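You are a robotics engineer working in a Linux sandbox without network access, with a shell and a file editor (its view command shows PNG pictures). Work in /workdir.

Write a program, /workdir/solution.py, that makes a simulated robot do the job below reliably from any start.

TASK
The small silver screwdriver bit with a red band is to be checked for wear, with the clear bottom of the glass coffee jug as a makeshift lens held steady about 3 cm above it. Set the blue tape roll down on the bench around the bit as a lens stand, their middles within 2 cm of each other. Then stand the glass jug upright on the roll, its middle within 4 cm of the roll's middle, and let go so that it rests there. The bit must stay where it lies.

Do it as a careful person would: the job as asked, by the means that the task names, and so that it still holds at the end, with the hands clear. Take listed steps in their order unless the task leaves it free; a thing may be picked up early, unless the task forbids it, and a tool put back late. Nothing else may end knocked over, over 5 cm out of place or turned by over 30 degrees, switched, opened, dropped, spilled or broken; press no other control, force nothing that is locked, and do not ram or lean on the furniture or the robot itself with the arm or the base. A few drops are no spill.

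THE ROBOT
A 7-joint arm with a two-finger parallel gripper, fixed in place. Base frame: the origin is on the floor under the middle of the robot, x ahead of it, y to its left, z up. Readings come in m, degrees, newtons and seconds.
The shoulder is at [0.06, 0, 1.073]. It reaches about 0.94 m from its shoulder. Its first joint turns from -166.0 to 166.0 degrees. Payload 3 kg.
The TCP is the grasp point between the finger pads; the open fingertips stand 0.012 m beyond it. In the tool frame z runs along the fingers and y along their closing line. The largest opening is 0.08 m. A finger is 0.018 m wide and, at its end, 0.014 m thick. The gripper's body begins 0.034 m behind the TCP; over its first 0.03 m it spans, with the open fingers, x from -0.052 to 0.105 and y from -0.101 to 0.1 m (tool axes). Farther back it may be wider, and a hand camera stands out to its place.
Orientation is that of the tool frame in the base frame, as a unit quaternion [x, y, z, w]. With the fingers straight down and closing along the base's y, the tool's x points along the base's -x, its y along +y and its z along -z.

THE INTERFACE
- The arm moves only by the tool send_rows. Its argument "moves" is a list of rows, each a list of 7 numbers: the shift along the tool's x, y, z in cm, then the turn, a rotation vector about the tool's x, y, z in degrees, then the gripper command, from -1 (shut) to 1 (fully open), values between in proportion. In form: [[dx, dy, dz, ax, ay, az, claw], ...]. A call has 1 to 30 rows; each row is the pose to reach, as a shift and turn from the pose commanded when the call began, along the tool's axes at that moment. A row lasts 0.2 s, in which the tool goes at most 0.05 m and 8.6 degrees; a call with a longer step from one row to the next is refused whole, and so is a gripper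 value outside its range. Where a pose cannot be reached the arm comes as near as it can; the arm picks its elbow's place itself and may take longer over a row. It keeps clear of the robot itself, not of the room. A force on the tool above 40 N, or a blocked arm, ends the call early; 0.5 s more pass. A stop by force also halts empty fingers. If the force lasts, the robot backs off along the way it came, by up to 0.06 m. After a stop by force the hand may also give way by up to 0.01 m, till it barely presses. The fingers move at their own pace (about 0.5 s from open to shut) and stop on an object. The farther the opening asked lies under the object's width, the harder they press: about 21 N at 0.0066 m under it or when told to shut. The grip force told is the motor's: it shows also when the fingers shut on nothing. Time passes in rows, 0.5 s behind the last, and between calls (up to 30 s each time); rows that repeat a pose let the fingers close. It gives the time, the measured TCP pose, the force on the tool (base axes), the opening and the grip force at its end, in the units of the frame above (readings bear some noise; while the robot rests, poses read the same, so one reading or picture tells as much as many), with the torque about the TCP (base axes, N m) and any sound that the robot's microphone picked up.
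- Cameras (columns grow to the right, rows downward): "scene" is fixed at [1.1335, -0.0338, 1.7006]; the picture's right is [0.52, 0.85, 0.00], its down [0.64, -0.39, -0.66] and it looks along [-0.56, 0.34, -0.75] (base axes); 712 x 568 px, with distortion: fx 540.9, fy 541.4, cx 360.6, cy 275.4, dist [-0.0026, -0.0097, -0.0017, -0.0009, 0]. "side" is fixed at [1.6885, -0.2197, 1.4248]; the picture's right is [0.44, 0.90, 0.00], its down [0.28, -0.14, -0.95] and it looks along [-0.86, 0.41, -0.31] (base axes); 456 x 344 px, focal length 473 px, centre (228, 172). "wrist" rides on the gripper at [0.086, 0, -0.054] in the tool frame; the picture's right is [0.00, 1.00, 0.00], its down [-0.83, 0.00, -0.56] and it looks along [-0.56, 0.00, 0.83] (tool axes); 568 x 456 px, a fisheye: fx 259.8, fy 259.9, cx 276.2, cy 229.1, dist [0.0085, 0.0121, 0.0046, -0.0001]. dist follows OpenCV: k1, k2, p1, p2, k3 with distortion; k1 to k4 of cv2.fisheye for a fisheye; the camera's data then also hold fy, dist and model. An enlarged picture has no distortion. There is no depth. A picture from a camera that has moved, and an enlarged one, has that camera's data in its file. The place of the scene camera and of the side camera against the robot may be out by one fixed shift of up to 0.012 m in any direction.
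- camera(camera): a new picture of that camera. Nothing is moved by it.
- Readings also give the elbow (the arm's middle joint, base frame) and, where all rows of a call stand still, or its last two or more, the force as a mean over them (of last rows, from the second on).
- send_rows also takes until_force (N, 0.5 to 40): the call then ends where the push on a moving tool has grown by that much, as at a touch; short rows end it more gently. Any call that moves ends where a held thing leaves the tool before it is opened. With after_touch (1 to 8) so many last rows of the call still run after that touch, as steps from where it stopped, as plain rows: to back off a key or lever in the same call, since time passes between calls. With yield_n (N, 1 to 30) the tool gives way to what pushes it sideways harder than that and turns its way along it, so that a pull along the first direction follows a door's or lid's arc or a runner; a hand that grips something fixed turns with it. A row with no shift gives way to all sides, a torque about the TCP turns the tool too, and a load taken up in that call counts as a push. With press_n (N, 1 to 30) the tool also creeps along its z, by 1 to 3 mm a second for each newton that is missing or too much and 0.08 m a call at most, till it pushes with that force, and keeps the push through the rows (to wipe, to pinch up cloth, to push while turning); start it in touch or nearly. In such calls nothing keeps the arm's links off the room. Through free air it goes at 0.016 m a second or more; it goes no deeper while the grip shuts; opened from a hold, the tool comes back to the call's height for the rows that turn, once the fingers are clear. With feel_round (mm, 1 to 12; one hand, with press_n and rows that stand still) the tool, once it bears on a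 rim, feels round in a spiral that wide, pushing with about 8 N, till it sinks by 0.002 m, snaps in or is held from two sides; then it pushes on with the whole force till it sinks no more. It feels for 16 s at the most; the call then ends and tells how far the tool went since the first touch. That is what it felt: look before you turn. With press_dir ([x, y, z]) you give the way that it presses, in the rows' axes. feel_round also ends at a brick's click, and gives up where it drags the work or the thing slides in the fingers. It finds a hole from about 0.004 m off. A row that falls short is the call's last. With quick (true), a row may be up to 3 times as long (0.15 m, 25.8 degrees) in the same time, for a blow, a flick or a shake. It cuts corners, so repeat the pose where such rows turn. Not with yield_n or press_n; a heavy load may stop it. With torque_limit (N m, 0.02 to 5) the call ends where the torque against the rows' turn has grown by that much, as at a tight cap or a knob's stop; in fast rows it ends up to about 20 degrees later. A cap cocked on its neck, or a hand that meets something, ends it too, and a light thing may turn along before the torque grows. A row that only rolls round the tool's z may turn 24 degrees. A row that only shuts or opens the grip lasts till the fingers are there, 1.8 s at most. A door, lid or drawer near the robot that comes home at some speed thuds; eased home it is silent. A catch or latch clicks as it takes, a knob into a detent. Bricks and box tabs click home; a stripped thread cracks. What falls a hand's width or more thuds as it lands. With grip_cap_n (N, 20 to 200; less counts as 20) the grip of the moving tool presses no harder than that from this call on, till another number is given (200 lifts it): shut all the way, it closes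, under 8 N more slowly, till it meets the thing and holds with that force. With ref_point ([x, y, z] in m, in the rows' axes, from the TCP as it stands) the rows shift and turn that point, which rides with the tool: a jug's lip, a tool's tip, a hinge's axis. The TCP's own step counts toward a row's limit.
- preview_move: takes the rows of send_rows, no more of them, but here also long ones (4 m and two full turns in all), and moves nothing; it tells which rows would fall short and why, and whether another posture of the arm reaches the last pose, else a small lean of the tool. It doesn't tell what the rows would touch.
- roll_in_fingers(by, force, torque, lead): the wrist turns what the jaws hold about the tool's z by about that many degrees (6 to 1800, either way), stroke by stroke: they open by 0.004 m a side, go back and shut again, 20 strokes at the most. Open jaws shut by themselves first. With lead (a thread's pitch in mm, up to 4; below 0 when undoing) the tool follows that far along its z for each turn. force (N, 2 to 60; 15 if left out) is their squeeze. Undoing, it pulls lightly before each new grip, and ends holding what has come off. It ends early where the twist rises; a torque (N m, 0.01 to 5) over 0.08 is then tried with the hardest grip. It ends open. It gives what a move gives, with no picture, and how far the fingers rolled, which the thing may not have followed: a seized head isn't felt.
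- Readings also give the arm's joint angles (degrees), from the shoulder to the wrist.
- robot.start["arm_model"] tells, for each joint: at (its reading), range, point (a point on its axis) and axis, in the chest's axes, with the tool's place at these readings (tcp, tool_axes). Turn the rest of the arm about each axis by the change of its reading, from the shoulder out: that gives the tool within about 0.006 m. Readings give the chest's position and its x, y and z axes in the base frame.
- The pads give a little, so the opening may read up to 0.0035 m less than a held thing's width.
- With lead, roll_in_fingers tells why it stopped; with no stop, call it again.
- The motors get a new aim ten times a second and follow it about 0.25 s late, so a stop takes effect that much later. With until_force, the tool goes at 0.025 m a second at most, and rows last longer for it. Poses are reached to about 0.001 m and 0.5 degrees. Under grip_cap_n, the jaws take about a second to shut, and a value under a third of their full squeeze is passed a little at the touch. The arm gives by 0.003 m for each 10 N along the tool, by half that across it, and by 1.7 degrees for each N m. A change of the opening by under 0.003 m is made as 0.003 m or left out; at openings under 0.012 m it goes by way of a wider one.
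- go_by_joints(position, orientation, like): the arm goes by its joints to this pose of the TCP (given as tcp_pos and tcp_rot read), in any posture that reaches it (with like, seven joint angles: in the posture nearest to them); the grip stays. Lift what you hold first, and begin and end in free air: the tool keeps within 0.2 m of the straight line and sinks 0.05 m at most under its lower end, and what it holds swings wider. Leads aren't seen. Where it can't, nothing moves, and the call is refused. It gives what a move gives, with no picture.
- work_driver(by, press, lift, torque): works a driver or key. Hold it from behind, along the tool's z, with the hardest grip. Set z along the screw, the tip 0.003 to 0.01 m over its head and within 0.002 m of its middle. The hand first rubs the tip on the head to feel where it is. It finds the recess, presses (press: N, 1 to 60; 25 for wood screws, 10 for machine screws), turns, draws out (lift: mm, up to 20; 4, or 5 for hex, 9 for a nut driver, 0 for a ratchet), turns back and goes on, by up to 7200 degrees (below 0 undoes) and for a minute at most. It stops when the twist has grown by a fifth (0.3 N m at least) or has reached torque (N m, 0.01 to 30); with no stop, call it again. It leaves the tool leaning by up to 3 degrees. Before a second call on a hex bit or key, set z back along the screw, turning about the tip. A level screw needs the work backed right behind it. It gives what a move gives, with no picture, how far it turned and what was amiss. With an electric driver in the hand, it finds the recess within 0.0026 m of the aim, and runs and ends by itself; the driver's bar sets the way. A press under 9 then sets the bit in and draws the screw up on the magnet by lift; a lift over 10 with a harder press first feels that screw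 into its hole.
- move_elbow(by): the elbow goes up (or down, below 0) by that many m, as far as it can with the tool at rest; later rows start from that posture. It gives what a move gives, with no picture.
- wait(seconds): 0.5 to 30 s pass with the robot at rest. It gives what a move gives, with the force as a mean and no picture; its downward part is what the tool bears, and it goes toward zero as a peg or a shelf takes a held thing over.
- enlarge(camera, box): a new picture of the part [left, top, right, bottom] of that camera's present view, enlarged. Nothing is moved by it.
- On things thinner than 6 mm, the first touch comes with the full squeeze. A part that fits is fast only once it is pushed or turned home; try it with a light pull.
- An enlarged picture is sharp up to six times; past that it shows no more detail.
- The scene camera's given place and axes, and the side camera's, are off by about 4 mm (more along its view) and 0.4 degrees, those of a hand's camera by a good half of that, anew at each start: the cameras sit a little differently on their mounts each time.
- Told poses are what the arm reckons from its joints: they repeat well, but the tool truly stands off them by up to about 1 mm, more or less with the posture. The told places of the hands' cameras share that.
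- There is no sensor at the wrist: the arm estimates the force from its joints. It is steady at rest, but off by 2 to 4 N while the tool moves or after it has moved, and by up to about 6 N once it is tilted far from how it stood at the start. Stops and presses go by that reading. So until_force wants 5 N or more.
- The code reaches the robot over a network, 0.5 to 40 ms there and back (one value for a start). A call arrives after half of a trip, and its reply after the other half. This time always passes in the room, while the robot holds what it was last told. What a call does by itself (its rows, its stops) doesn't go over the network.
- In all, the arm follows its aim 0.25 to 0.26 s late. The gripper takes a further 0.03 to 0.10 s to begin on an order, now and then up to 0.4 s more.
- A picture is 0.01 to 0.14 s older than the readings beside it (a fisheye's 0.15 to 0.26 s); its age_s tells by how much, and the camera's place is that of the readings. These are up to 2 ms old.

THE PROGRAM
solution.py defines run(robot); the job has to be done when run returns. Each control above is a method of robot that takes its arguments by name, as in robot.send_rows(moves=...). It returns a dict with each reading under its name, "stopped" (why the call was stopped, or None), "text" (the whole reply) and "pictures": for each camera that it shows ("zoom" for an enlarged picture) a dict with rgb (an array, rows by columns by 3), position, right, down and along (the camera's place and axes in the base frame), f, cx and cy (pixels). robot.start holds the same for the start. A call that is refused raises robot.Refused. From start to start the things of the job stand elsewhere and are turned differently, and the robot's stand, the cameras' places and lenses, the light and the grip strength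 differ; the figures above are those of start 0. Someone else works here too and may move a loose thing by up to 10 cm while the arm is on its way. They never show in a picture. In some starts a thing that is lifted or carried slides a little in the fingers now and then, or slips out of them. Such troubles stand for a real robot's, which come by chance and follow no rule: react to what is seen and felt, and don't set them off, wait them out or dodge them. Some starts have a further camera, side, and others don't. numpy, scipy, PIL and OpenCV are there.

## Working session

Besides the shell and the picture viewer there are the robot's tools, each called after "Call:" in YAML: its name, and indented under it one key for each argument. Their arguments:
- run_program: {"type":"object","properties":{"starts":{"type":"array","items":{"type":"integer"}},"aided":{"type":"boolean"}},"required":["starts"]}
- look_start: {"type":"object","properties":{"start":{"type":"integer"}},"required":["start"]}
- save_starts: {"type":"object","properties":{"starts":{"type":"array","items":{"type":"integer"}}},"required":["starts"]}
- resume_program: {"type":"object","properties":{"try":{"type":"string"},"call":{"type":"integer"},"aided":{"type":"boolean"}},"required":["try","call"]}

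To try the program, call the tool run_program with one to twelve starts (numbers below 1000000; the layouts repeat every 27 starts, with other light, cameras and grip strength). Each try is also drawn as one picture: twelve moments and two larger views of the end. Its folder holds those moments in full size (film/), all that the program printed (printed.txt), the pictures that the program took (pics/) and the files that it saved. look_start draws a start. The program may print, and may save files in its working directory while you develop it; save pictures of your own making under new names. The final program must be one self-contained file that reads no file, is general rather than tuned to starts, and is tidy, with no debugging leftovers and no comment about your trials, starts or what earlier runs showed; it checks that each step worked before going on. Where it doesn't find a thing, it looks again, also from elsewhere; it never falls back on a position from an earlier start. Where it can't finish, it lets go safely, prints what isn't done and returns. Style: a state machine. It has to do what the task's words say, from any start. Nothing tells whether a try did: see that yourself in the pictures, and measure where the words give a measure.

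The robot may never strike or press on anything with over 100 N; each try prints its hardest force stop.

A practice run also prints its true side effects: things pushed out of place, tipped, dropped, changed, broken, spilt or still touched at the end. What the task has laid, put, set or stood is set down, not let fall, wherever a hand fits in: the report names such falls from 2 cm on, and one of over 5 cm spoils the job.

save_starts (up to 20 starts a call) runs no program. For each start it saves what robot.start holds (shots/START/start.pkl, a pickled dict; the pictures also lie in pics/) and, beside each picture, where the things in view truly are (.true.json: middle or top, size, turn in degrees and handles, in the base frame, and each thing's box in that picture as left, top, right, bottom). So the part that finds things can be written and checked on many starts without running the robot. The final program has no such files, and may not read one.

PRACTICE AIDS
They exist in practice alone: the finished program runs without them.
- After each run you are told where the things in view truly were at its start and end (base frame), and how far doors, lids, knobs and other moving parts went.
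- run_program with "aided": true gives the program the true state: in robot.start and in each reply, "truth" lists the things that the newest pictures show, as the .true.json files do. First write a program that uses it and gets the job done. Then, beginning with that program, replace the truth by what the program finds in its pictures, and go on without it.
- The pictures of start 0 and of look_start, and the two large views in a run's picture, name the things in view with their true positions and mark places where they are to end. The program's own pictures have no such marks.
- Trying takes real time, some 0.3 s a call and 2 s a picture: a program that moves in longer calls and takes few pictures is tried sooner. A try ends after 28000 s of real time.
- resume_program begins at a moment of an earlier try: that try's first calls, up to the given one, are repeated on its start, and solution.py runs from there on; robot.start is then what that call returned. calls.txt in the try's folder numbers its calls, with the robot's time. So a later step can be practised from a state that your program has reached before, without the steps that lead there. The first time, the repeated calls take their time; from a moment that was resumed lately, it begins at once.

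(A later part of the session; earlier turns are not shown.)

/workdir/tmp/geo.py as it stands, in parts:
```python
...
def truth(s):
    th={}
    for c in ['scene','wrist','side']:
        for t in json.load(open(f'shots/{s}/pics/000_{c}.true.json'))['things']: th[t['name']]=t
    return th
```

View /workdir/tmp/ortho.png

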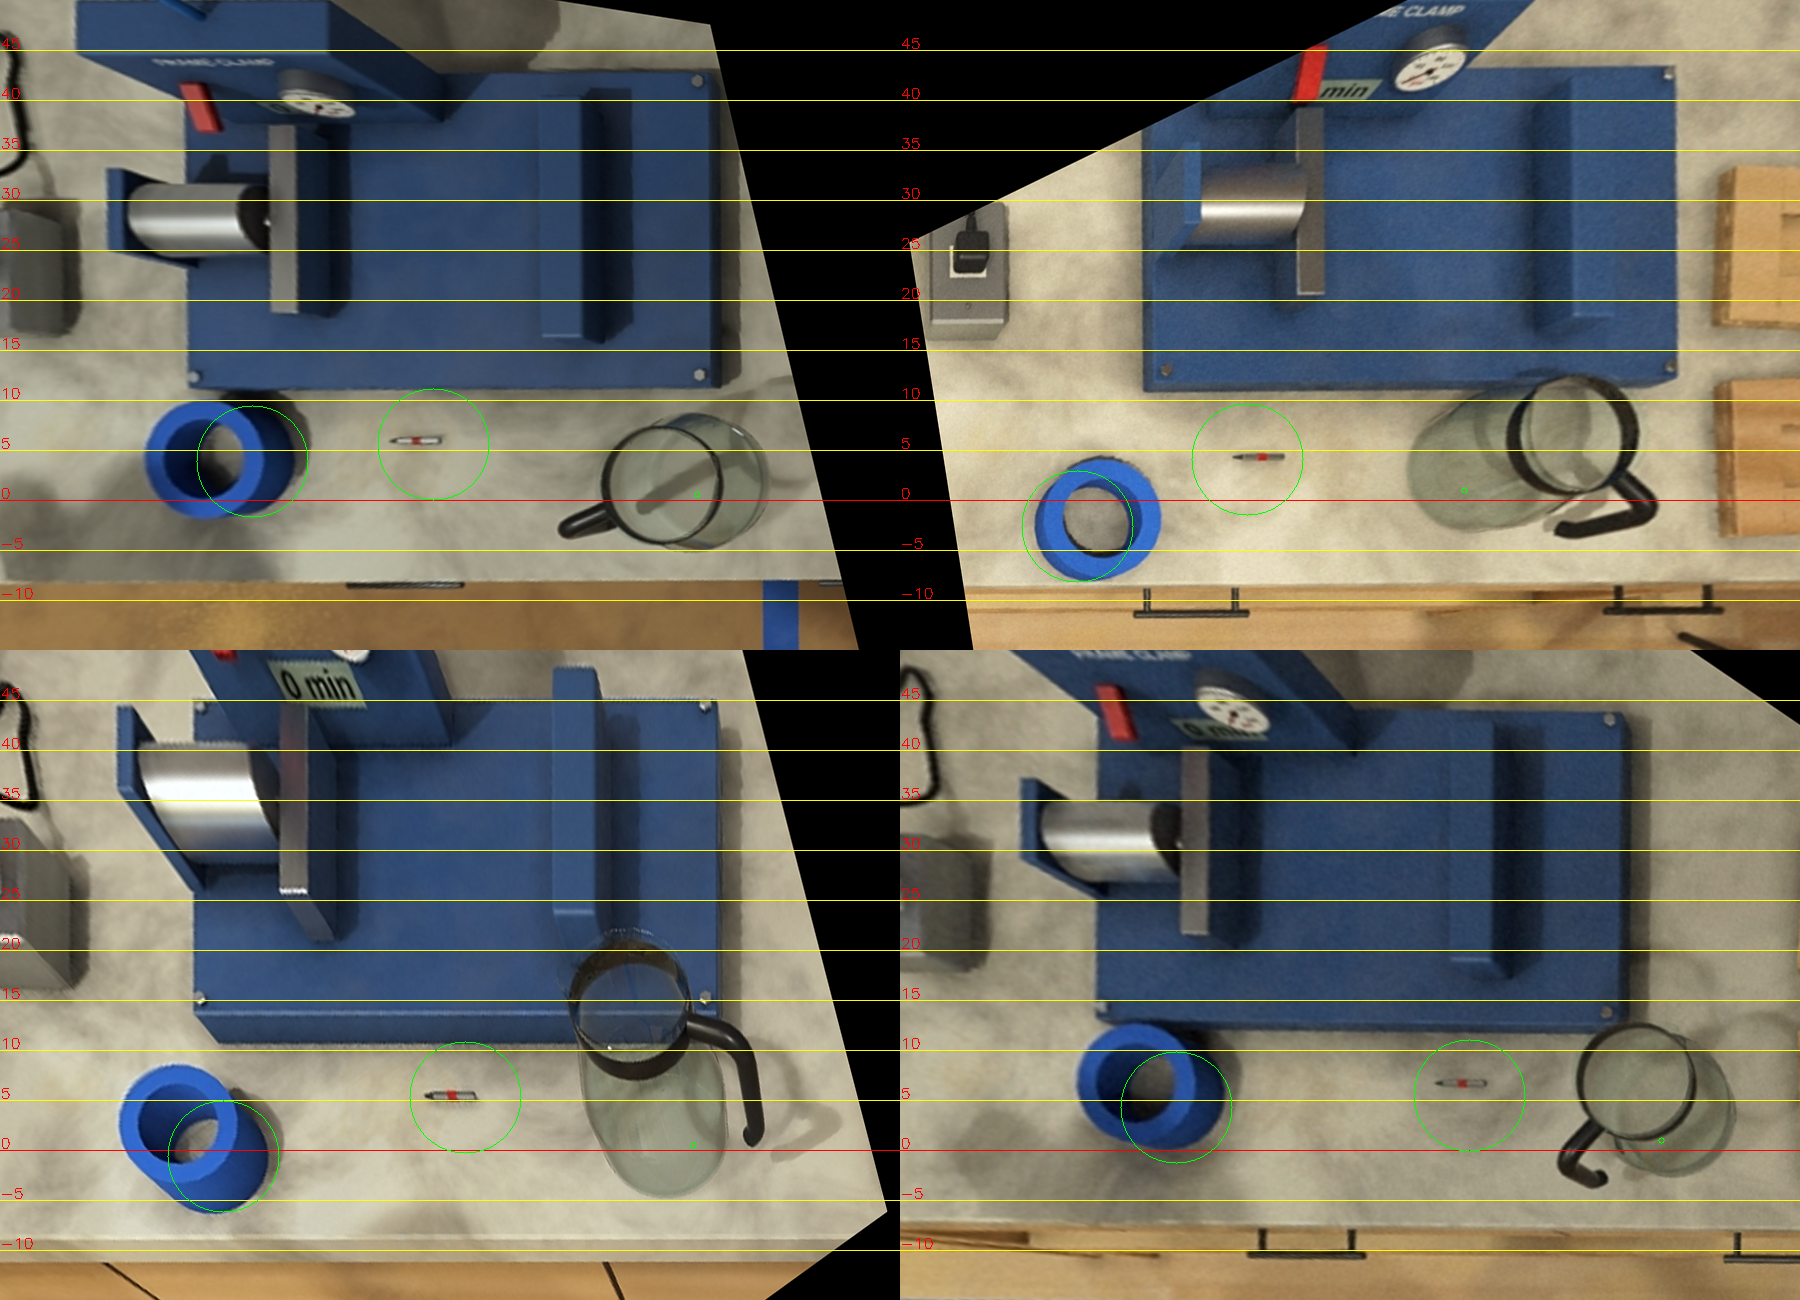

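```bash
cd /workdir; cat > solution.py <<'E'
import numpy as np, pickle
from scipy.spatial.transform import Rotation as Rot
Z=np.array([0,0,1.]); SH=np.array([0.06,0,1.073])
def tool(h,t=0):
    H=np.array([np.cos(h),np.sin(h),0]); t=np.radians(t)
    z=np.sin(t)*H-np.cos(t)*Z; x=-np.cos(t)*H-np.sin(t)*Z
    return np.column_stack([x,np.cross(z,x),z])
def stretch(p,R):
    c=p-0.207*R[:,2]-SH; a=c@R[:,2]
    return np.hypot(a,np.sqrt(c@c-a*a)-0.088)
class Arm:
    def __init__(s,robot): s.r=robot; s.last=robot.start; s.g=1; s.log=[]; s.truth={}; s.note(robot.start,'start')
    def note(s,r,tag):
        for t in r.get('truth',[]) or []: s.truth[t['name']]=t
        s.log.append((tag,r))
        print('--',tag,list(r.get('pictures',{})),r['text'].replace('\n',' | ')[:700])
        if 'tcp_pos' in r: s.last=r
        return r
    @property
    def p(s): return np.array(s.last['tcp_pos'])
    @property
    def R(s): return Rot.from_quat(s.last['tcp_rot']).as_matrix()
    def move(s,p,R=None,g=None,step=0.03,tag='move',**kw):
        R=s.R if R is None else R
        if g is not None: s.g=g
        d=s.R.T@(p-s.p); w=Rot.from_matrix(s.R.T@R).as_rotvec(degrees=True)
        n=int(min(30,max(1,np.ceil(max(np.linalg.norm(d)/step,np.linalg.norm(w)/6)))))
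        rows=[[*(d*100*k/n),*(w*k/n),s.g] for k in range(1,n+1)]
        r=s.note(s.r.send_rows(moves=rows,**kw),tag)
        print('   err mm',np.round((s.p-p)*1000,1),'deg %.2f'%np.degrees(Rot.from_matrix(s.R.T@R).magnitude()),'stretch %.3f'%stretch(p,R))
        return r
    def grip(s,g,**kw):
        s.g=g; return s.note(s.r.send_rows(moves=[[0]*6+[g]]*3,**kw),'grip')
    def look(s,c='wrist',tag='look'):
        r=s.note(s.r.camera(camera=c),tag)
        print('   truth',[(t['name'][:8],t.get('centre'),t.get('yaw'),t.get('tilt')) for t in r.get('truth',[]) if 'centre' in t]); return r
def run(robot):
    a=Arm(robot)
    try: go(a)
    finally: pickle.dump(a.log,open('log.pkl','wb'))
def go(a):
    T=a.truth; B=0.86
    roll=np.array(T["painter's tape roll"]['centre']); bit=np.array(T['driver bit']['centre'])
    head=lambda p:np.arctan2(p[1],p[0]-.06)
    U=lambda h:np.array([np.cos(h),np.sin(h),0])
    h=head(bit); a.move(np.r_[bit[:2],B+.2]-0.02*U(h),tool(h)); a.look(tag='bit high')
    a.move(np.r_[bit[:2],B+.1],tool(h)); a.look(tag='bit low')
    a.note(a.r.enlarge(camera='wrist',box=[200,120,360,280]),'zoom')
    h=head(roll); a.move(np.r_[roll[:2],B+.12],tool(h)); a.look(tag='roll')
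    roll=np.array(T["painter's tape roll"]['centre'])
    R=tool(h); off=R[:,1]*0.047
    a.move(np.r_[roll[:2],B+.06]+off,R,g=0.1); a.look(tag='roll pre')
    a.move(np.r_[roll[:2],B+.021]+off,R,step=0.01,until_force=8)
    a.grip(-1); a.look(tag='roll gripped')
    a.move(np.r_[roll[:2],B+.041]+off,R,step=0.01); a.look(tag='roll lifted')
    a.note(a.r.wait(seconds=0.5),'wait')
    goal=np.r_[bit[:2],B]-0.007*U(np.pi/4)
    a.move(goal+off+Z*.041,R,step=0.02); a.look(tag='roll over')
    a.move(goal+off+Z*.017,R,step=0.004,until_force=6)
    a.grip(0.1); a.move(goal+off+Z*.12,R); a.look(tag='roll set')
    j=T['coffee jug']; y=np.radians(j['yaw']); ax=np.array(j['centre'])-0.0225*U(y); ax[2]=B
    h=head(ax)
    a.move(a.p+Z*.13)
    a.move(ax+Z*.24-U(h)*.1,tool(h,10)); a.look(tag='jug high')
    j=T['coffee jug']; y=np.radians(j['yaw']); ax=np.array(j['centre'])-0.0225*U(y); ax[2]=B
    best=None
    for hh in h+np.radians(np.arange(-60,61,5)):
        for side in (1,-1):
            for t in range(0,31,2):
                R=tool(hh,t); off=side*R[:,1]*0.048
                rel=abs(np.degrees((np.arctan2(off[1],off[0])-y+np.pi)%(2*np.pi)-np.pi))
                if not 40<rel<135: continue
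                if max(stretch(ax+off+Z*.17,R),stretch(ax+off+Z*.12,R))>0.70: continue
                c=t+abs(np.degrees(hh-h))*.1
                if best is None or c<best[0]: best=(c,R,off,t,rel,np.degrees(hh-h),side)
    print(best); _,R,off=best[:3]
    a.move(ax+off+Z*.17,R,g=0); a.look(tag='jug pre')
    a.move(ax+off+Z*.12,R,step=0.01,until_force=8)
    a.note(a.r.wait(seconds=0.5),'wait')
    a.grip(-1); a.look(tag='jug gripped')
    a.move(ax+off+Z*.14,R,step=0.005); a.look(tag='jug lifted'); a.look('scene');
    a.note(a.r.wait(seconds=0.5),'wait')
    a.move(ax+off+Z*.17,R,step=0.01)
    a.move(goal+off+Z*.17,R,step=0.02); a.look(tag='jug over'); a.look('scene')
    a.move(goal+off+Z*.15,R,step=0.004,until_force=6); a.look(tag='jug down')
    a.grip(0); a.move(goal+off+Z*.25,R); a.look(tag='jug set')
E
```

```text
(no output)
```

Call:
run_program:
  starts: [0]
  aided: true

```text
start 0: the program ran to its end; ended at 43 s after 43 calls; force stops 0; side effects: bit was pushed out of place; picture: runs/003_start0/film.png
truly, at the start (base frame, m): painter's tape roll middle [0.601, 0.499, 0.878], turned -11.0 degrees; gluing bench top top [0.714, 0.332, 0.86], turned -45.0 degrees; coffee jug middle [0.893, 0.161, 0.926], turned 159.0 degrees; driver bit middle [0.741, 0.383, 0.863], turned 135.0 degrees; short shelf middle [0.198, 0.834, 0.888], turned -45.0 degrees
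truly, at the end (base frame, m): painter's tape roll middle [0.732, 0.377, 0.878], turned -14.0 degrees; gluing bench top top [0.714, 0.332, 0.86], turned -45.0 degrees; coffee jug middle [0.901, 0.147, 0.926], turned 163.0 degrees; driver bit middle [0.799, 0.344, 0.863], turned 151.0 degrees; frame clamp ram middle [0.829, 0.578, 0.911], slid to -0.0 (shut 0.0, open 0.035); frame clamp air valve middle [0.867, 0.655, 0.976], turned to -25.0 degrees (shut -25.0, open 25.0); gluing bench middle drawer middle [0.696, 0.483, 0.718], slid to 0.0 (shut 0.0, open 0.36)
truly, parts that move: frame clamp ram slides from 0 (shut) to 35 (open) mm: -0 at the start, -0 to -0 on the way, -0 at the end; frame clamp air valve turns from -25 (shut) to 25 (open) degrees: -25 at the start, -25 to -25 on the way, -25 at the end; gluing bench middle drawer slides from 0 (shut) to 360 (open) mm: 0 at the start, 0 to 0 on the way, 0 at the end; edge bander lever turns from 0 (shut) to 60 (open) degrees: 0 at the start, 0 to 0 on the way, 0 at the end; gluing bench left drawer slides from 0 (shut) to 360 (open) mm: 0 at the start, 0 to 0 on the way, 0 at the end; gluing bench right drawer slides from 0 (shut) to 360 (open) mm: 0 at the start, 0 to 0 on the way, 0 at the end
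, 0.976], None, None)]
-- look ['scene'] taken
   truth [("painter'", [0.732, 0.377, 0.878], -14.0, 0), ('coffee j', [0.901, 0.147, 0.926], 163.0, 0), ('driver b', [0.799, 0.344, 0.863], 151.0, 0), ('frame cl', [0.829, 0.578, 0.911], None, None), ('gluing b', [0.696, 0.483, 0.718], None, None), ('frame cl', [0.867, 0.655, 0.976], None, None)]
-- move [] clock: 40.3 | tcp_pos: [0.7236, 0.3319, 1.0094] | tcp_rot: [0.128, 0.97, -0.028, 0.203] | wrist_force: [-1.4, 0.5, 0.8] | ft_torque: [-0.06, -0.14, -0.16] | width: 0.0 | finger_force: 16.2 | joint angles: [48.3, 31.5, -23.1, 92.0, -7.2, 42.0, 49.7] | elbow: [0.237, 0.1499, 1.3031] | joints allow a turn about the tool's z of: [100.0, -280.0] | chest position: [-0.0, 0.0, 1.073] | chest axes: [[1.0, 0.0, 0.0], [0.0, 1.0, 0.0], [0.0, 0.0, 1.0]]
   err mm [-0.2  0.2 -0.6] deg 0.43 stretch 0.605
-- jug down ['wrist'] taken
   truth [("painter'", [0.732, 0.377, 0.878], -14.0, 0), ('coffee j', [0.901, 0.147, 0.926], 163.0, 0), ('driver b', [0.799, 0.344, 0.863], 151.0, 0), ('frame cl', [0.829, 0.578, 0.911], None, None), ('gluing b', [0.696, 0.483, 0.718], None, None), ('frame cl', [0.867, 0.655, 0.976], None, None)]
-- grip [] clock: 41.7 | tcp_pos: [0.7236, 0.332, 1.0094] | tcp_rot: [0.128, 0.97, -0.028, 0.203] | wrist_force: [-1.4, 0.5, 0.6] | mean force: [-1.34, 0.44, 0.67] | ft_torque: [-0.05, -0.15, -0.15] | width: 0.0399 | finger_force: 0.1 | joint angles: [48.3, 31.5, -23.1, 92.0, -7.2, 42.0, 49.7] | elbow: [0.237, 0.1499, 1.3031] | joints allow a turn about the tool's z of: [100.0, -280.0] | chest position: [-0.0, 0.0, 1.073] | chest axes: [[1.0, 0.0, 0.0], [0.0, 1.0, 0.0], [0.0, 0.0, 1.0]]
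-- move [] clock: 43.0 | tcp_pos: [0.7237, 0.332, 1.1103] | tcp_rot: [0.127, 0.97, -0.029, 0.206] | wrist_force: [-2.3, 0.5, 0.7] | ft_torque: [-0.13, -0.3, -0.28] | width: 0.0399 | finger_force: 0.1 | joint angles: [48.4, 26.5, -23.3, 84.4, -8.0, 53.8, 47.6] | elbow: [0.223, 0.1339, 1.322] | joints allow a turn about the tool's z of: [90.0, -270.0] | chest position: [-0.0, 0.0, 1.073] | chest axes: [[1.0, 0.0, 0.0], [0.0, 1.0, 0.0], [0.0, 0.0, 1.0]]
   err mm [-0.1  0.3  0.3] deg 0.26 stretch 0.630
-- jug set ['wrist'] taken
   truth [("painter'", [0.732, 0.377, 0.878], -14.0, 0), ('coffee j', [0.901, 0.147, 0.926], 163.0, 0), ('driver b', [0.799, 0.344, 0.863], 151.0, 0), ('frame cl', [0.829, 0.578, 0.911], None, None), ('frame cl', [0.867, 0.655, 0.976], None, None), ('gluing b', [0.696, 0.483, 0.718], None, None)]
```

```bash
cd /workdir; ls -R runs/003_start0 | head -70; cat runs/003_start0/printed.txt | sed -e 's/| chest position.*//' -e 's/| elbow: [^|]*//' | cut -c1-420
```

```text
runs/003_start0:
calls.txt
film
film.png
log.pkl
pics
printed.txt
solution.py

runs/003_start0/film:
00_0s.png
01_6s.png
02_11s.png
03_11s.png
04_17s.png
05_22s.png
06_29s.png
07_33s.png
08_39s.png
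09_39s.png
10_39s.png
11_43s.png

runs/003_start0/pics:
000_scene.json
000_scene.png
000_side.json
000_side.png
000_wrist.json
000_wrist.png
002_wrist.json
002_wrist.png
005_wrist.json
005_wrist.png
006_zoom.json
006_zoom.png
008_wrist.json
008_wrist.png
010_wrist.json
010_wrist.png
014_wrist.json
014_wrist.png
016_wrist.json
016_wrist.png
020_wrist.json
020_wrist.png
024_wrist.json
024_wrist.png
028_wrist.json
028_wrist.png
030_wrist.json
030_wrist.png
035_wrist.json
035_wrist.png
037_wrist.json
037_wrist.png
038_scene.json
038_scene.png
043_wrist.json
043_wrist.png
044_scene.json
044_scene.png
046_wrist.json
046_wrist.png
049_wrist.json
049_wrist.png
-- start ['scene', 'wrist', 'side'] clock: 0.0 | tcp_pos: [0.2236, 0.5131, 1.1873] | tcp_rot: [0.0, 1.0, 0.001, 0.0] | wrist_force: [0.0, 0.0, 0.0] | ft_torque: [0.0, 0.0, 0.0] | width: 0.0801 | finger_force: 0.0 | joint angles: [71.7, -4.5, 0.6, 106.6, 0.0, 77.8, 72.3] 
-- move [] clock: 4.2 | tcp_pos: [0.7238, 0.3736, 1.062] | tcp_rot: [-0.253, 0.967, 0.002, 0.001] | wrist_force: [-1.8, 0.0, 0.3] | ft_torque: [0.07, -0.27, -0.06] | width: 0.0801 | finger_force: 0.0 | joint angles: [36.2, 45.6, -12.9, 52.4, 9.5, 82.6, -3.5] | joints allow a turn about the tool's z of: [130.0, -210.0] 
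   err mm [0.2 0.4 2. ] deg 0.26 stretch 0.701
-- bit high ['wrist'] taken
   truth [("painter'", [0.601, 0.499, 0.878], -11.0, 0), ('coffee j', [0.893, 0.161, 0.926], 159.0, 0), ('driver b', [0.741, 0.383, 0.863], 135.0, 0), ('frame cl', [0.829, 0.578, 0.911], None, None), ('frame cl', [0.867, 0.655, 0.976], None, None), ('gluing b', [0.696, 0.483, 0.718], None, None), ('edge ban', [0.589, 0.773, 0.922], -45.0, 0)]
-- move [] clock: 5.5 | tcp_pos: [0.7403, 0.3814, 0.9593] | tcp_rot: [-0.252, 0.968, -0.001, 0.001] | wrist_force: [-2.0, 0.9, 0.1] | ft_torque: [-0.03, -0.25, -0.04] | width: 0.0801 | finger_force: 0.0 | joint angles: [35.6, 53.0, -11.7, 54.6, 9.6, 73.2, -3.5] | joints allow a turn about the tool's z of: [130.0, -220.0] 
   err mm [-0.7 -1.6 -0.7] deg 0.23 stretch 0.700
-- bit low ['wrist'] taken
   truth [("painter'", [0.601, 0.499, 0.878], -11.0, 0), ('coffee j', [0.893, 0.161, 0.926], 159.0, 0), ('driver b', [0.741, 0.383, 0.863], 135.0, 0), ('frame cl', [0.829, 0.578, 0.911], None, None), ('gluing b', [0.696, 0.483, 0.718], None, None), ('frame cl', [0.867, 0.655, 0.976], None, None), ('edge ban', [0.589, 0.773, 0.922], -45.0, 0)]
-- zoom ['zoom'] 3.23 times; it has an f, cx and cy of its own
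-- move [] clock: 7.6 | tcp_pos: [0.6004, 0.4992, 0.9791] | tcp_rot: [-0.366, 0.931, -0.003, -0.003] | wrist_force: [-0.4, 0.0, -2.0] | ft_torque: [0.13, -0.09, -0.1] | width: 0.0801 | finger_force: 0.1 | joint angles: [49.6, 39.8, -9.7, 74.1, 6.5, 67.0, -3.4] | joints allow a turn about the tool's z of: [130.0, -220.0] 
   err mm [-0.6  0.2 -0.9] deg 0.54 stretch 0.658
-- roll ['wrist'] taken
   truth [("painter'", [0.601, 0.499, 0.878], -11.0, 0), ('coffee j', [0.893, 0.161, 0.926], 159.0, 0), ('driver b', [0.741, 0.383, 0.863], 135.0, 0), ('frame cl', [0.829, 0.578, 0.911], None, None), ('edge ban', [0.589, 0.773, 0.922], -45.0, 0), ('gluing b', [0.696, 0.483, 0.718], None, None), ('frame cl', [0.867, 0.655, 0.976], None, None), ('edge ban', [0.677, 0.893, 0.881], None, None)]
-- move [] clock: 8.9 | tcp_pos: [0.5701, 0.5339, 0.92] | tcp_rot: [-0.365, 0.931, 0.001, 0.001] | wrist_force: [-0.8, 0.4, -0.4] | ft_torque: [0.06, -0.15, 0.05] | width: 0.0441 | finger_force: 0.1 | joint angles: [52.3, 43.4, -8.2, 76.9, 6.5, 60.0, 0.2] | joints allow a turn about the tool's z of: [130.0, -230.0] 
   err mm [1.  0.4 0. ] deg 0.21 stretch 0.652
-- roll pre ['wrist'] taken
   truth [("painter'", [0.601, 0.499, 0.878], -11.0, 0), ('coffee j', [0.893, 0.161, 0.926], 159.0, 0), ('driver b', [0.741, 0.383, 0.863], 135.0, 0), ('edge ban', [0.589, 0.773, 0.922], -45.0, 0), ('gluing b', [0.696, 0.483, 0.718], None, None), ('frame cl', [0.829, 0.578, 0.911], None, None), ('frame cl', [0.867, 0.655, 0.976], None, None), ('edge ban', [0.677, 0.893, 0.881], None, None), ('edge ban', [0.63, 0.947,
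-- move [] clock: 11.0 | tcp_pos: [0.5697, 0.5335, 0.8809] | tcp_rot: [-0.361, 0.933, 0.0, 0.001] | wrist_force: [-1.9, -0.5, 0.5] | ft_torque: [0.13, -0.23, -0.01] | width: 0.0441 | finger_force: 0.1 | joint angles: [52.0, 46.3, -7.7, 77.8, 6.7, 56.3, 0.6] | joints allow a turn about the tool's z of: [130.0, -230.0] 
   err mm [ 0.6 -0.  -0.1] deg 0.40 stretch 0.650
-- grip [] clock: 12.3 | tcp_pos: [0.5686, 0.5335, 0.8809] | tcp_rot: [-0.362, 0.932, 0.001, 0.001] | wrist_force: [-1.7, -0.9, -0.2] | mean force: [-2.0, -0.92, 0.17] | ft_torque: [0.26, -0.26, -0.04] | width: 0.0222 | finger_force: 21.1 | joint angles: [52.0, 46.1, -7.7, 78.0, 6.7, 56.1, 0.6] | joints allow a turn about the tool's z of: [130.0, -230.0] 
-- roll gripped ['wrist'] taken
   truth [("painter'", [0.598, 0.501, 0.878], -12.0, 0), ('coffee j', [0.893, 0.161, 0.926], 159.0, 0), ('driver b', [0.741, 0.383, 0.863], 135.0, 0), ('gluing b', [0.696, 0.483, 0.718], None, None), ('edge ban', [0.589, 0.773, 0.922], -45.0, 0), ('frame cl', [0.829, 0.578, 0.911], None, None), ('frame cl', [0.867, 0.655, 0.976], None, None), ('edge ban', [0.677, 0.893, 0.881], None, None), ('gluing b', [0.319, 0.861
-- move [] clock: 13.4 | tcp_pos: [0.57, 0.5334, 0.9019] | tcp_rot: [-0.365, 0.931, 0.002, 0.0] | wrist_force: [-0.4, -0.7, 0.8] | ft_torque: [0.2, 0.09, -0.12] | width: 0.0222 | finger_force: 21.0 | joint angles: [51.8, 44.6, -7.6, 77.4, 6.5, 58.3, 0.2] | joints allow a turn about the tool's z of: [130.0, -230.0] 
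   err mm [ 0.9 -0.1  0.9] deg 0.26 stretch 0.650
-- roll lifted ['wrist'] taken
   truth [("painter'", [0.597, 0.499, 0.878], -14.0, 0), ('coffee j', [0.893, 0.161, 0.926], 159.0, 0), ('driver b', [0.741, 0.383, 0.863], 135.0, 0), ('gluing b', [0.696, 0.483, 0.718], None, None), ('edge ban', [0.589, 0.773, 0.922], -45.0, 0), ('frame cl', [0.829, 0.578, 0.911], None, None), ('frame cl', [0.867, 0.655, 0.976], None, None), ('edge ban', [0.677, 0.893, 0.881], None, None), ('edge ban', [0.63, 0.947,
-- wait [] clock: 14.5 | tcp_pos: [0.57, 0.5334, 0.9019] | tcp_rot: [-0.365, 0.931, 0.002, -0.001] | wrist_force: [-0.1, -1.2, 0.1] | mean force: [-0.02, -0.87, 0.04] | ft_torque: [0.33, 0.12, -0.12] | width: 0.0219 | finger_force: 20.4 | joint angles: [51.8, 44.6, -7.6, 77.4, 6.4, 58.3, 0.2] 
-- move [] clock: 17.0 | tcp_pos: [0.7038, 0.4125, 0.902] | tcp_rot: [-0.364, 0.931, -0.001, 0.002] | wrist_force: [-0.4, 0.1, 3.2] | ft_torque: [0.02, 0.17, -0.13] | width: 0.0219 | finger_force: 21.0 | joint angles: [39.4, 51.2, -10.5, 66.2, 9.0, 63.2, -14.0] | joints allow a turn about the tool's z of: [140.0, -210.0] 
   err mm [-0.4 -0.1  1. ] deg 0.26 stretch 0.678
-- roll over ['wrist'] taken
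   truth [("painter'", [0.732, 0.377, 0.878], -14.0, 0), ('coffee j', [0.893, 0.161, 0.926], 159.0, 0), ('driver b', [0.795, 0.346, 0.863], 151.0, 0), ('gluing b', [0.696, 0.483, 0.718], None, None), ('frame cl', [0.829, 0.578, 0.911], None, None), ('frame cl', [0.867, 0.655, 0.976], None, None), ('edge ban', [0.589, 0.773, 0.922], -45.0, 0)]
-- move [] clock: 18.1 | tcp_pos: [0.7038, 0.4122, 0.9019] | tcp_rot: [-0.365, 0.931, -0.001, 0.002] | wrist_force: [-1.4, 0.5, 1.2] | ft_torque: [-0.02, 0.13, -0.11] | width: 0.0219 | finger_force: 21.1 | joint angles: [39.3, 51.1, -10.4, 66.3, 8.9, 63.2, -14.0] | joints allow a turn about the tool's z of: [140.0, -210.0] 
   err mm [-0.4 -0.4 24.9] deg 0.29 stretch 0.677
-- grip [] clock: 19.4 | tcp_pos: [0.7038, 0.4122, 0.9019] | tcp_rot: [-0.365, 0.931, -0.001, 0.002] | wrist_force: [-1.2, 0.8, 0.5] | mean force: [-1.24, 0.75, 0.61] | ft_torque: [-0.04, 0.05, -0.1] | width: 0.0438 | finger_force: 0.1 | joint angles: [39.3, 51.1, -10.4, 66.3, 8.9, 63.2, -14.0] | joints allow a turn about the tool's z of: [140.0, -210.0] 
-- move [] clock: 20.6 | tcp_pos: [0.7045, 0.413, 0.9795] | tcp_rot: [-0.362, 0.932, -0.002, -0.004] | wrist_force: [-1.0, 0.1, 0.3] | ft_torque: [0.01, 0.04, -0.16] | width: 0.0438 | finger_force: 0.1 | joint angles: [38.8, 47.7, -10.3, 60.5, 7.8, 72.8, -13.0] | joints allow a turn about the tool's z of: [140.0, -210.0] 
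   err mm [ 0.3  0.4 -0.5] deg 0.56 stretch 0.687
-- roll set ['wrist'] taken
   truth [("painter'", [0.732, 0.377, 0.878], -14.0, 0), ('coffee j', [0.893, 0.161, 0.926], 159.0, 0), ('driver b', [0.799, 0.344, 0.863], 151.0, 0), ('frame cl', [0.829, 0.578, 0.911], None, None), ('gluing b', [0.696, 0.483, 0.718], None, None), ('frame cl', [0.867, 0.655, 0.976], None, None), ('edge ban', [0.589, 0.773, 0.922], -45.0, 0)]
-- move [] clock: 22.3 | tcp_pos: [0.7031, 0.4119, 1.1094] | tcp_rot: [-0.362, 0.932, -0.002, -0.002] | wrist_force: [1.1, 0.1, 0.0] | ft_torque: [0.17, 0.07, -0.12] | width: 0.0438 | finger_force: 0.0 | joint angles: [35.0, 56.3, -8.4, 25.6, 6.9, 98.6, -11.1] | joints allow a turn about the tool's z of: [0.0, -10.0] 
   err mm [-1.4 -1.1 -0.1] deg 0.23 stretch 0.722
-- move [] clock: 24.9 | tcp_pos: [0.8167, 0.1369, 1.1002] | tcp_rot: [-0.086, 0.993, 0.01, 0.085] | wrist_force: [-1.4, -0.6, -0.5] | ft_torque: [0.18, -0.1, -0.14] | width: 0.0438 | finger_force: 0.0 | joint angles: [18.0, 37.0, -12.1, 63.9, 8.2, 70.0, -3.3] | joints allow a turn about the tool's z of: [130.0, -220.0] 
   err mm [1.1 1.6 0.2] deg 0.42 stretch 0.680
-- jug high ['wrist'] taken
   truth [("painter'", [0.732, 0.377, 0.878], -14.0, 0), ('coffee j', [0.893, 0.161, 0.926], 159.0, 0), ('driver b', [0.799, 0.344, 0.863], 151.0, 0), ('glued fr', [1.119, -0.024, 0.869], -43.0, 0)]
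(np.float64(26.5), array([[-8.83045387e-01,  2.56238777e-01,  3.93157137e-01],
       [ 2.34085771e-01,  9.66613516e-01, -1.04221700e-01],
       [-4.06736643e-01, -1.38777878e-17, -9.13545458e-01]]), array([-1.22994613e-02, -4.63974488e-02,  6.66133815e-19]), 24, np.float64(96.15299906835072), np.float64(-25.0), -1)
-- move [] clock: 26.6 | tcp_pos: [0.902, 0.1065, 1.0298] | tcp_rot: [0.125, 0.97, -0.026, 0.206] | wrist_force: [-0.6, -0.4, 0.8] | ft_torque: [0.05, -0.04, -0.19] | width: 0.0399 | finger_force: 0.1 | joint angles: [19.0, 52.2, -19.1, 54.4, 6.6, 52.8, 21.8] | joints allow a turn about the tool's z of: [100.0, -240.0] 
   err mm [ 0.3 -0.  -0.2] deg 0.19 stretch 0.699
-- jug pre ['wrist'] taken
   truth [("painter'", [0.732, 0.377, 0.878], -14.0, 0), ('coffee j', [0.893, 0.161, 0.926], 159.0, 0), ('driver b', [0.799, 0.344, 0.863], 151.0, 0), ('glued fr', [1.119, -0.024, 0.869], -43.0, 0), ('gluing b', [1.073, 0.106, 0.718], None, None), ('glued do', [1.261, 0.118, 0.869], -48.0, 0)]
-- move [] clock: 29.2 | tcp_pos: [0.9016, 0.1062, 0.9803] | tcp_rot: [0.124, 0.97, -0.026, 0.207] | wrist_force: [-1.2, -1.4, 2.7] | ft_torque: [0.14, -0.06, -0.14] | width: 0.0399 | finger_force: 0.1 | joint angles: [19.3, 54.0, -18.6, 58.6, 6.6, 46.8, 22.0] | joints allow a turn about the tool's z of: [110.0, -250.0] 
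   err mm [-0.1 -0.3  0.3] deg 0.31 stretch 0.692
-- wait [] clock: 30.2 | tcp_pos: [0.9016, 0.106, 0.9804] | tcp_rot: [0.124, 0.97, -0.026, 0.207] | wrist_force: [-1.2, -1.4, 2.5] | mean force: [-1.24, -1.43, 2.52] | ft_torque: [0.14, -0.08, -0.13] | width: 0.0399 | finger_force: 0.1 | joint angles: [19.3, 54.0, -18.6, 58.6, 6.6, 46.9, 22.0] 
-- grip [] clock: 31.5 | tcp_pos: [0.9015, 0.1063, 0.9806] | tcp_rot: [0.125, 0.97, -0.027, 0.206] | wrist_force: [-0.3, -1.0, 3.3] | mean force: [-0.48, -1.17, 2.99] | ft_torque: [0.19, -0.01, -0.2] | width: 0.006 | finger_force: 20.7 | joint angles: [19.3, 54.0, -18.6, 58.5, 6.6, 47.0, 22.2] | joints allow a turn about the tool's z of: [110.0, -250.0] 
-- jug gripped ['wrist'] taken
   truth [("painter'", [0.732, 0.377, 0.878], -14.0, 0), ('coffee j', [0.897, 0.16, 0.926], 154.0, 0), ('driver b', [0.799, 0.344, 0.863], 151.0, 0), ('glued fr', [1.119, -0.024, 0.869], -43.0, 0), ('gluing b', [1.073, 0.106, 0.718], None, None)]
-- move [] clock: 32.8 | tcp_pos: [0.9024, 0.1055, 0.9995] | tcp_rot: [0.128, 0.969, -0.029, 0.208] | wrist_force: [-2.3, -0.9, -3.2] | ft_torque: [-0.09, -0.32, -0.26] | width: 0.006 | finger_force: 20.6 | joint angles: [19.4, 53.2, -19.0, 57.2, 6.2, 49.0, 22.6] | joints allow a turn about the tool's z of: [110.0, -250.0] 
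   err mm [ 0.7 -1.  -0.5] deg 0.39 stretch 0.694
-- jug lifted ['wrist'] taken
   truth [("painter'", [0.732, 0.377, 0.878], -14.0, 0), ('coffee j', [0.898, 0.159, 0.945], 154.0, 1), ('driver b', [0.799, 0.344, 0.863], 151.0, 0), ('glued fr', [1.119, -0.024, 0.869], -43.0, 0), ('gluing b', [1.073, 0.106, 0.718], None, None), ('glued do', [1.261, 0.118, 0.869], -48.0, 0)]
-- look ['scene'] taken
   truth [("painter'", [0.732, 0.377, 0.878], -14.0, 0), ('coffee j', [0.898, 0.159, 0.945], 154.0, 1), ('driver b', [0.799, 0.344, 0.863], 151.0, 0), ('glued fr', [1.119, -0.024, 0.869], -43.0, 0), ('gluing b', [1.073, 0.106, 0.718], None, None), ('glued do', [1.261, 0.118, 0.869], -48.0, 0)]
-- wait [] clock: 33.9 | tcp_pos: [0.9025, 0.1057, 0.9994] | tcp_rot: [0.128, 0.969, -0.029, 0.208] | wrist_force: [-2.2, -0.9, -3.3] | mean force: [-2.2, -0.96, -3.32] | ft_torque: [-0.1, -0.32, -0.27] | width: 0.006 | finger_force: 20.9 | joint angles: [19.4, 53.2, -19.0, 57.2, 6.2, 49.0, 22.6] 
-- move [] clock: 35.0 | tcp_pos: [0.9015, 0.1063, 1.0285] | tcp_rot: [0.125, 0.97, -0.025, 0.209] | wrist_force: [-3.0, -0.4, 0.8] | ft_torque: [0.07, -0.37, -0.35] | width: 0.0 | finger_force: 16.2 | joint angles: [19.0, 51.7, -18.7, 55.5, 6.2, 51.8, 21.9] | joints allow a turn about the tool's z of: [100.0, -240.0] 
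   err mm [-0.2 -0.2 -1.5] deg 0.42 stretch 0.699
-- move [] clock: 38.6 | tcp_pos: [0.7235, 0.3314, 1.0302] | tcp_rot: [0.125, 0.97, -0.025, 0.209] | wrist_force: [-2.7, 0.2, -0.4] | ft_torque: [0.0, -0.25, -0.17] | width: 0.0 | finger_force: 16.8 | joint angles: [48.8, 29.8, -23.6, 91.8, -7.6, 43.0, 49.3] | joints allow a turn about the tool's z of: [100.0, -270.0] 
   err mm [-0.3 -0.3  0.2] deg 0.42 stretch 0.609
-- jug over ['wrist'] taken
   truth [("painter'", [0.732, 0.377, 0.878], -14.0, 0), ('coffee j', [0.901, 0.147, 0.926], 163.0, 0), ('driver b', [0.799, 0.344, 0.863], 151.0, 0), ('frame cl', [0.829, 0.578, 0.911], None, None), ('frame cl', [0.867, 0.655, 0.976], None, None)]
-- look ['scene'] taken
   truth [("painter'", [0.732, 0.377, 0.878], -14.0, 0), ('coffee j', [0.901, 0.147, 0.926], 163.0, 0), ('driver b', [0.799, 0.344, 0.863], 151.0, 0), ('frame cl', [0.829, 0.578, 0.911], None, None), ('gluing b', [0.696, 0.483, 0.718], None, None), ('frame cl', [0.867, 0.655, 0.976], None, None)]
-- move [] clock: 40.3 | tcp_pos: [0.7236, 0.3319, 1.0094] | tcp_rot: [0.128, 0.97, -0.028, 0.203] | wrist_force: [-1.4, 0.5, 0.8] | ft_torque: [-0.06, -0.14, -0.16] | width: 0.0 | finger_force: 16.2 | joint angles: [48.3, 31.5, -23.1, 92.0, -7.2, 42.0, 49.7] | joints allow a turn about the tool's z of: [100.0, -280.0] 
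   err mm [-0.2  0.2 -0.6] deg 0.43 stretch 0.605
-- jug down ['wrist'] taken
   truth [("painter'", [0.732, 0.377, 0.878], -14.0, 0), ('coffee j', [0.901, 0.147, 0.926], 163.0, 0), ('driver b', [0.799, 0.344, 0.863], 151.0, 0), ('frame cl', [0.829, 0.578, 0.911], None, None), ('gluing b', [0.696, 0.483, 0.718], None, None), ('frame cl', [0.867, 0.655, 0.976], None, None)]
-- grip [] clock: 41.7 | tcp_pos: [0.7236, 0.332, 1.0094] | tcp_rot: [0.128, 0.97, -0.028, 0.203] | wrist_force: [-1.4, 0.5, 0.6] | mean force: [-1.34, 0.44, 0.67] | ft_torque: [-0.05, -0.15, -0.15] | width: 0.0399 | finger_force: 0.1 | joint angles: [48.3, 31.5, -23.1, 92.0, -7.2, 42.0, 49.7] | joints allow a turn about the tool's z of: [100.0, -280.0] 
-- move [] clock: 43.0 | tcp_pos: [0.7237, 0.332, 1.1103] | tcp_rot: [0.127, 0.97, -0.029, 0.206] | wrist_force: [-2.3, 0.5, 0.7] | ft_torque: [-0.13, -0.3, -0.28] | width: 0.0399 | finger_force: 0.1 | joint angles: [48.4, 26.5, -23.3, 84.4, -8.0, 53.8, 47.6] | joints allow a turn about the tool's z of: [90.0, -270.0] 
   err mm [-0.1  0.3  0.3] deg 0.26 stretch 0.630
-- jug set ['wrist'] taken
   truth [("painter'", [0.732, 0.377, 0.878], -14.0, 0), ('coffee j', [0.901, 0.147, 0.926], 163.0, 0), ('driver b', [0.799, 0.344, 0.863], 151.0, 0), ('frame cl', [0.829, 0.578, 0.911], None, None), ('frame cl', [0.867, 0.655, 0.976], None, None), ('gluing b', [0.696, 0.483, 0.718], None, None)]
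```

View /workdir/runs/003_start0/film.png

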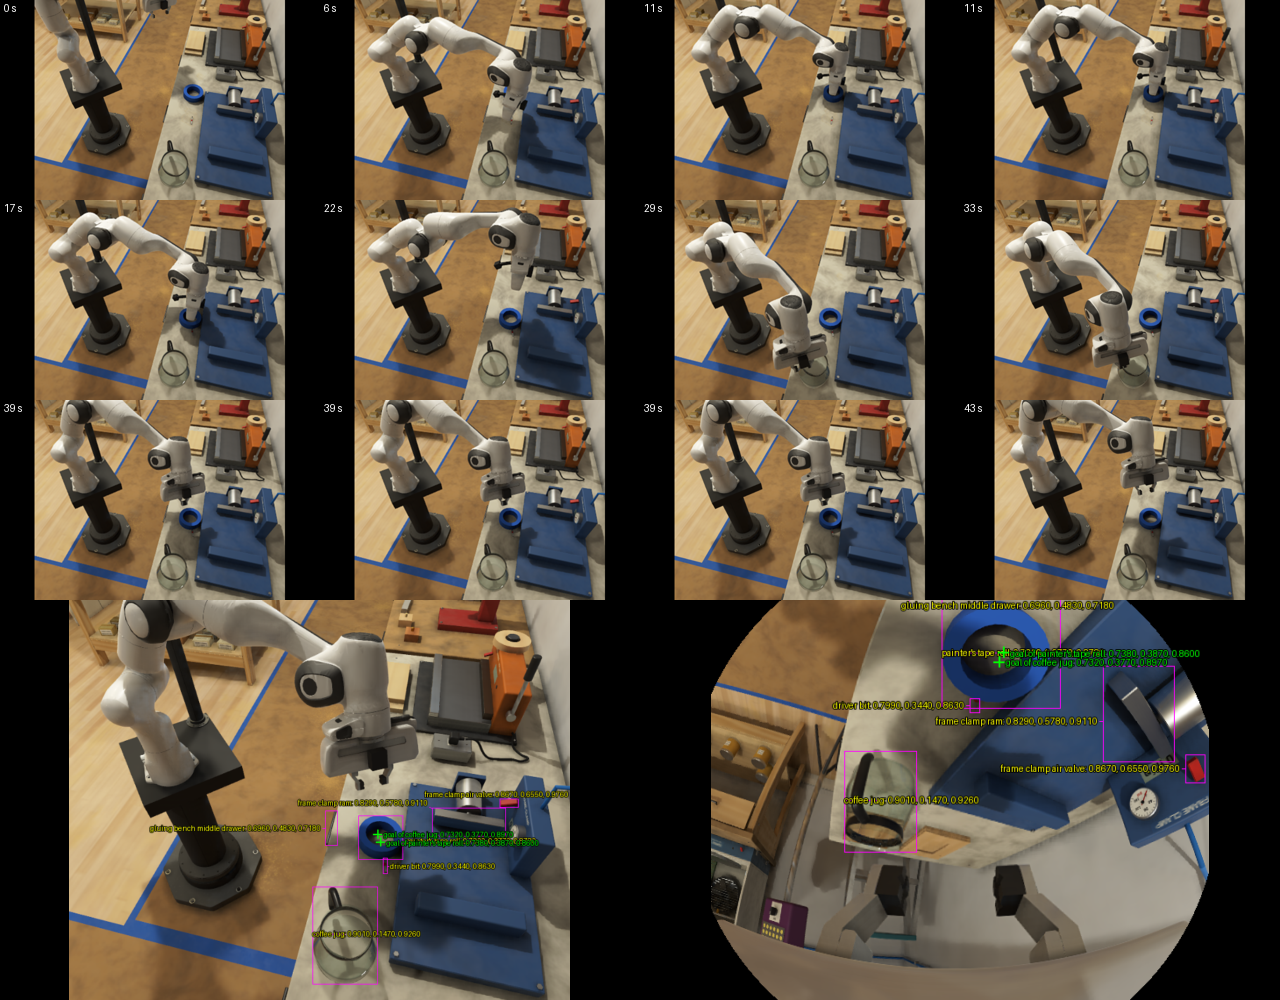

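```bash
cd /workdir; cat > tmp/mont.py <<'E'
import sys,glob,cv2,numpy as np,os
out=sys.argv[1]; cols=int(sys.argv[2]); fs=sys.argv[3:]
ims=[]
for f in fs:
    im=cv2.imread(f); im=cv2.resize(im,(568,456)); cv2.putText(im,os.path.basename(f)[:-4],(5,20),0,.6,(0,255,255),2); ims.append(im)
while len(ims)%cols: ims.append(np.zeros_like(ims[0]))
cv2.imwrite(out,np.vstack([np.hstack(ims[i:i+cols]) for i in range(0,len(ims),cols)]))
E
d=runs/003_start0/pics; python3 tmp/mont.py tmp/m.png 3 $d/002_wrist.png $d/005_wrist.png $d/006_zoom.png $d/008_wrist.png $d/010_wrist.png $d/014_wrist.png $d/016_wrist.png $d/020_wrist.png $d/028_wrist.png $d/030_wrist.png $d/035_wrist.png $d/037_wrist.png; cat $d/006_zoom.json; cat runs/003_start0/calls.txt | head -20
```

```text
{"position": [0.6656, 0.3397, 1.0125], "right": [-0.4869, 0.8734, -0.0028], "down": [0.7203, 0.4034, 0.5643], "along": [0.4941, 0.2727, -0.8256], "f": 840.3, "cx": 269.3, "cy": 391.7, "age_s": 0.194}1 4.2 s send_rows
2 4.2 s camera
3 5.5 s send_rows
4 5.5 s camera
5 5.5 s enlarge
6 7.6 s send_rows
7 7.6 s camera
8 8.9 s send_rows
9 8.9 s camera
10 11.0 s send_rows
11 12.3 s send_rows
12 12.3 s camera
13 13.4 s send_rows
14 13.5 s camera
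15 14.5 s wait
16 17.0 s send_rows
17 17.0 s camera
18 18.1 s send_rows
19 19.4 s send_rows
20 20.6 s send_rows
```

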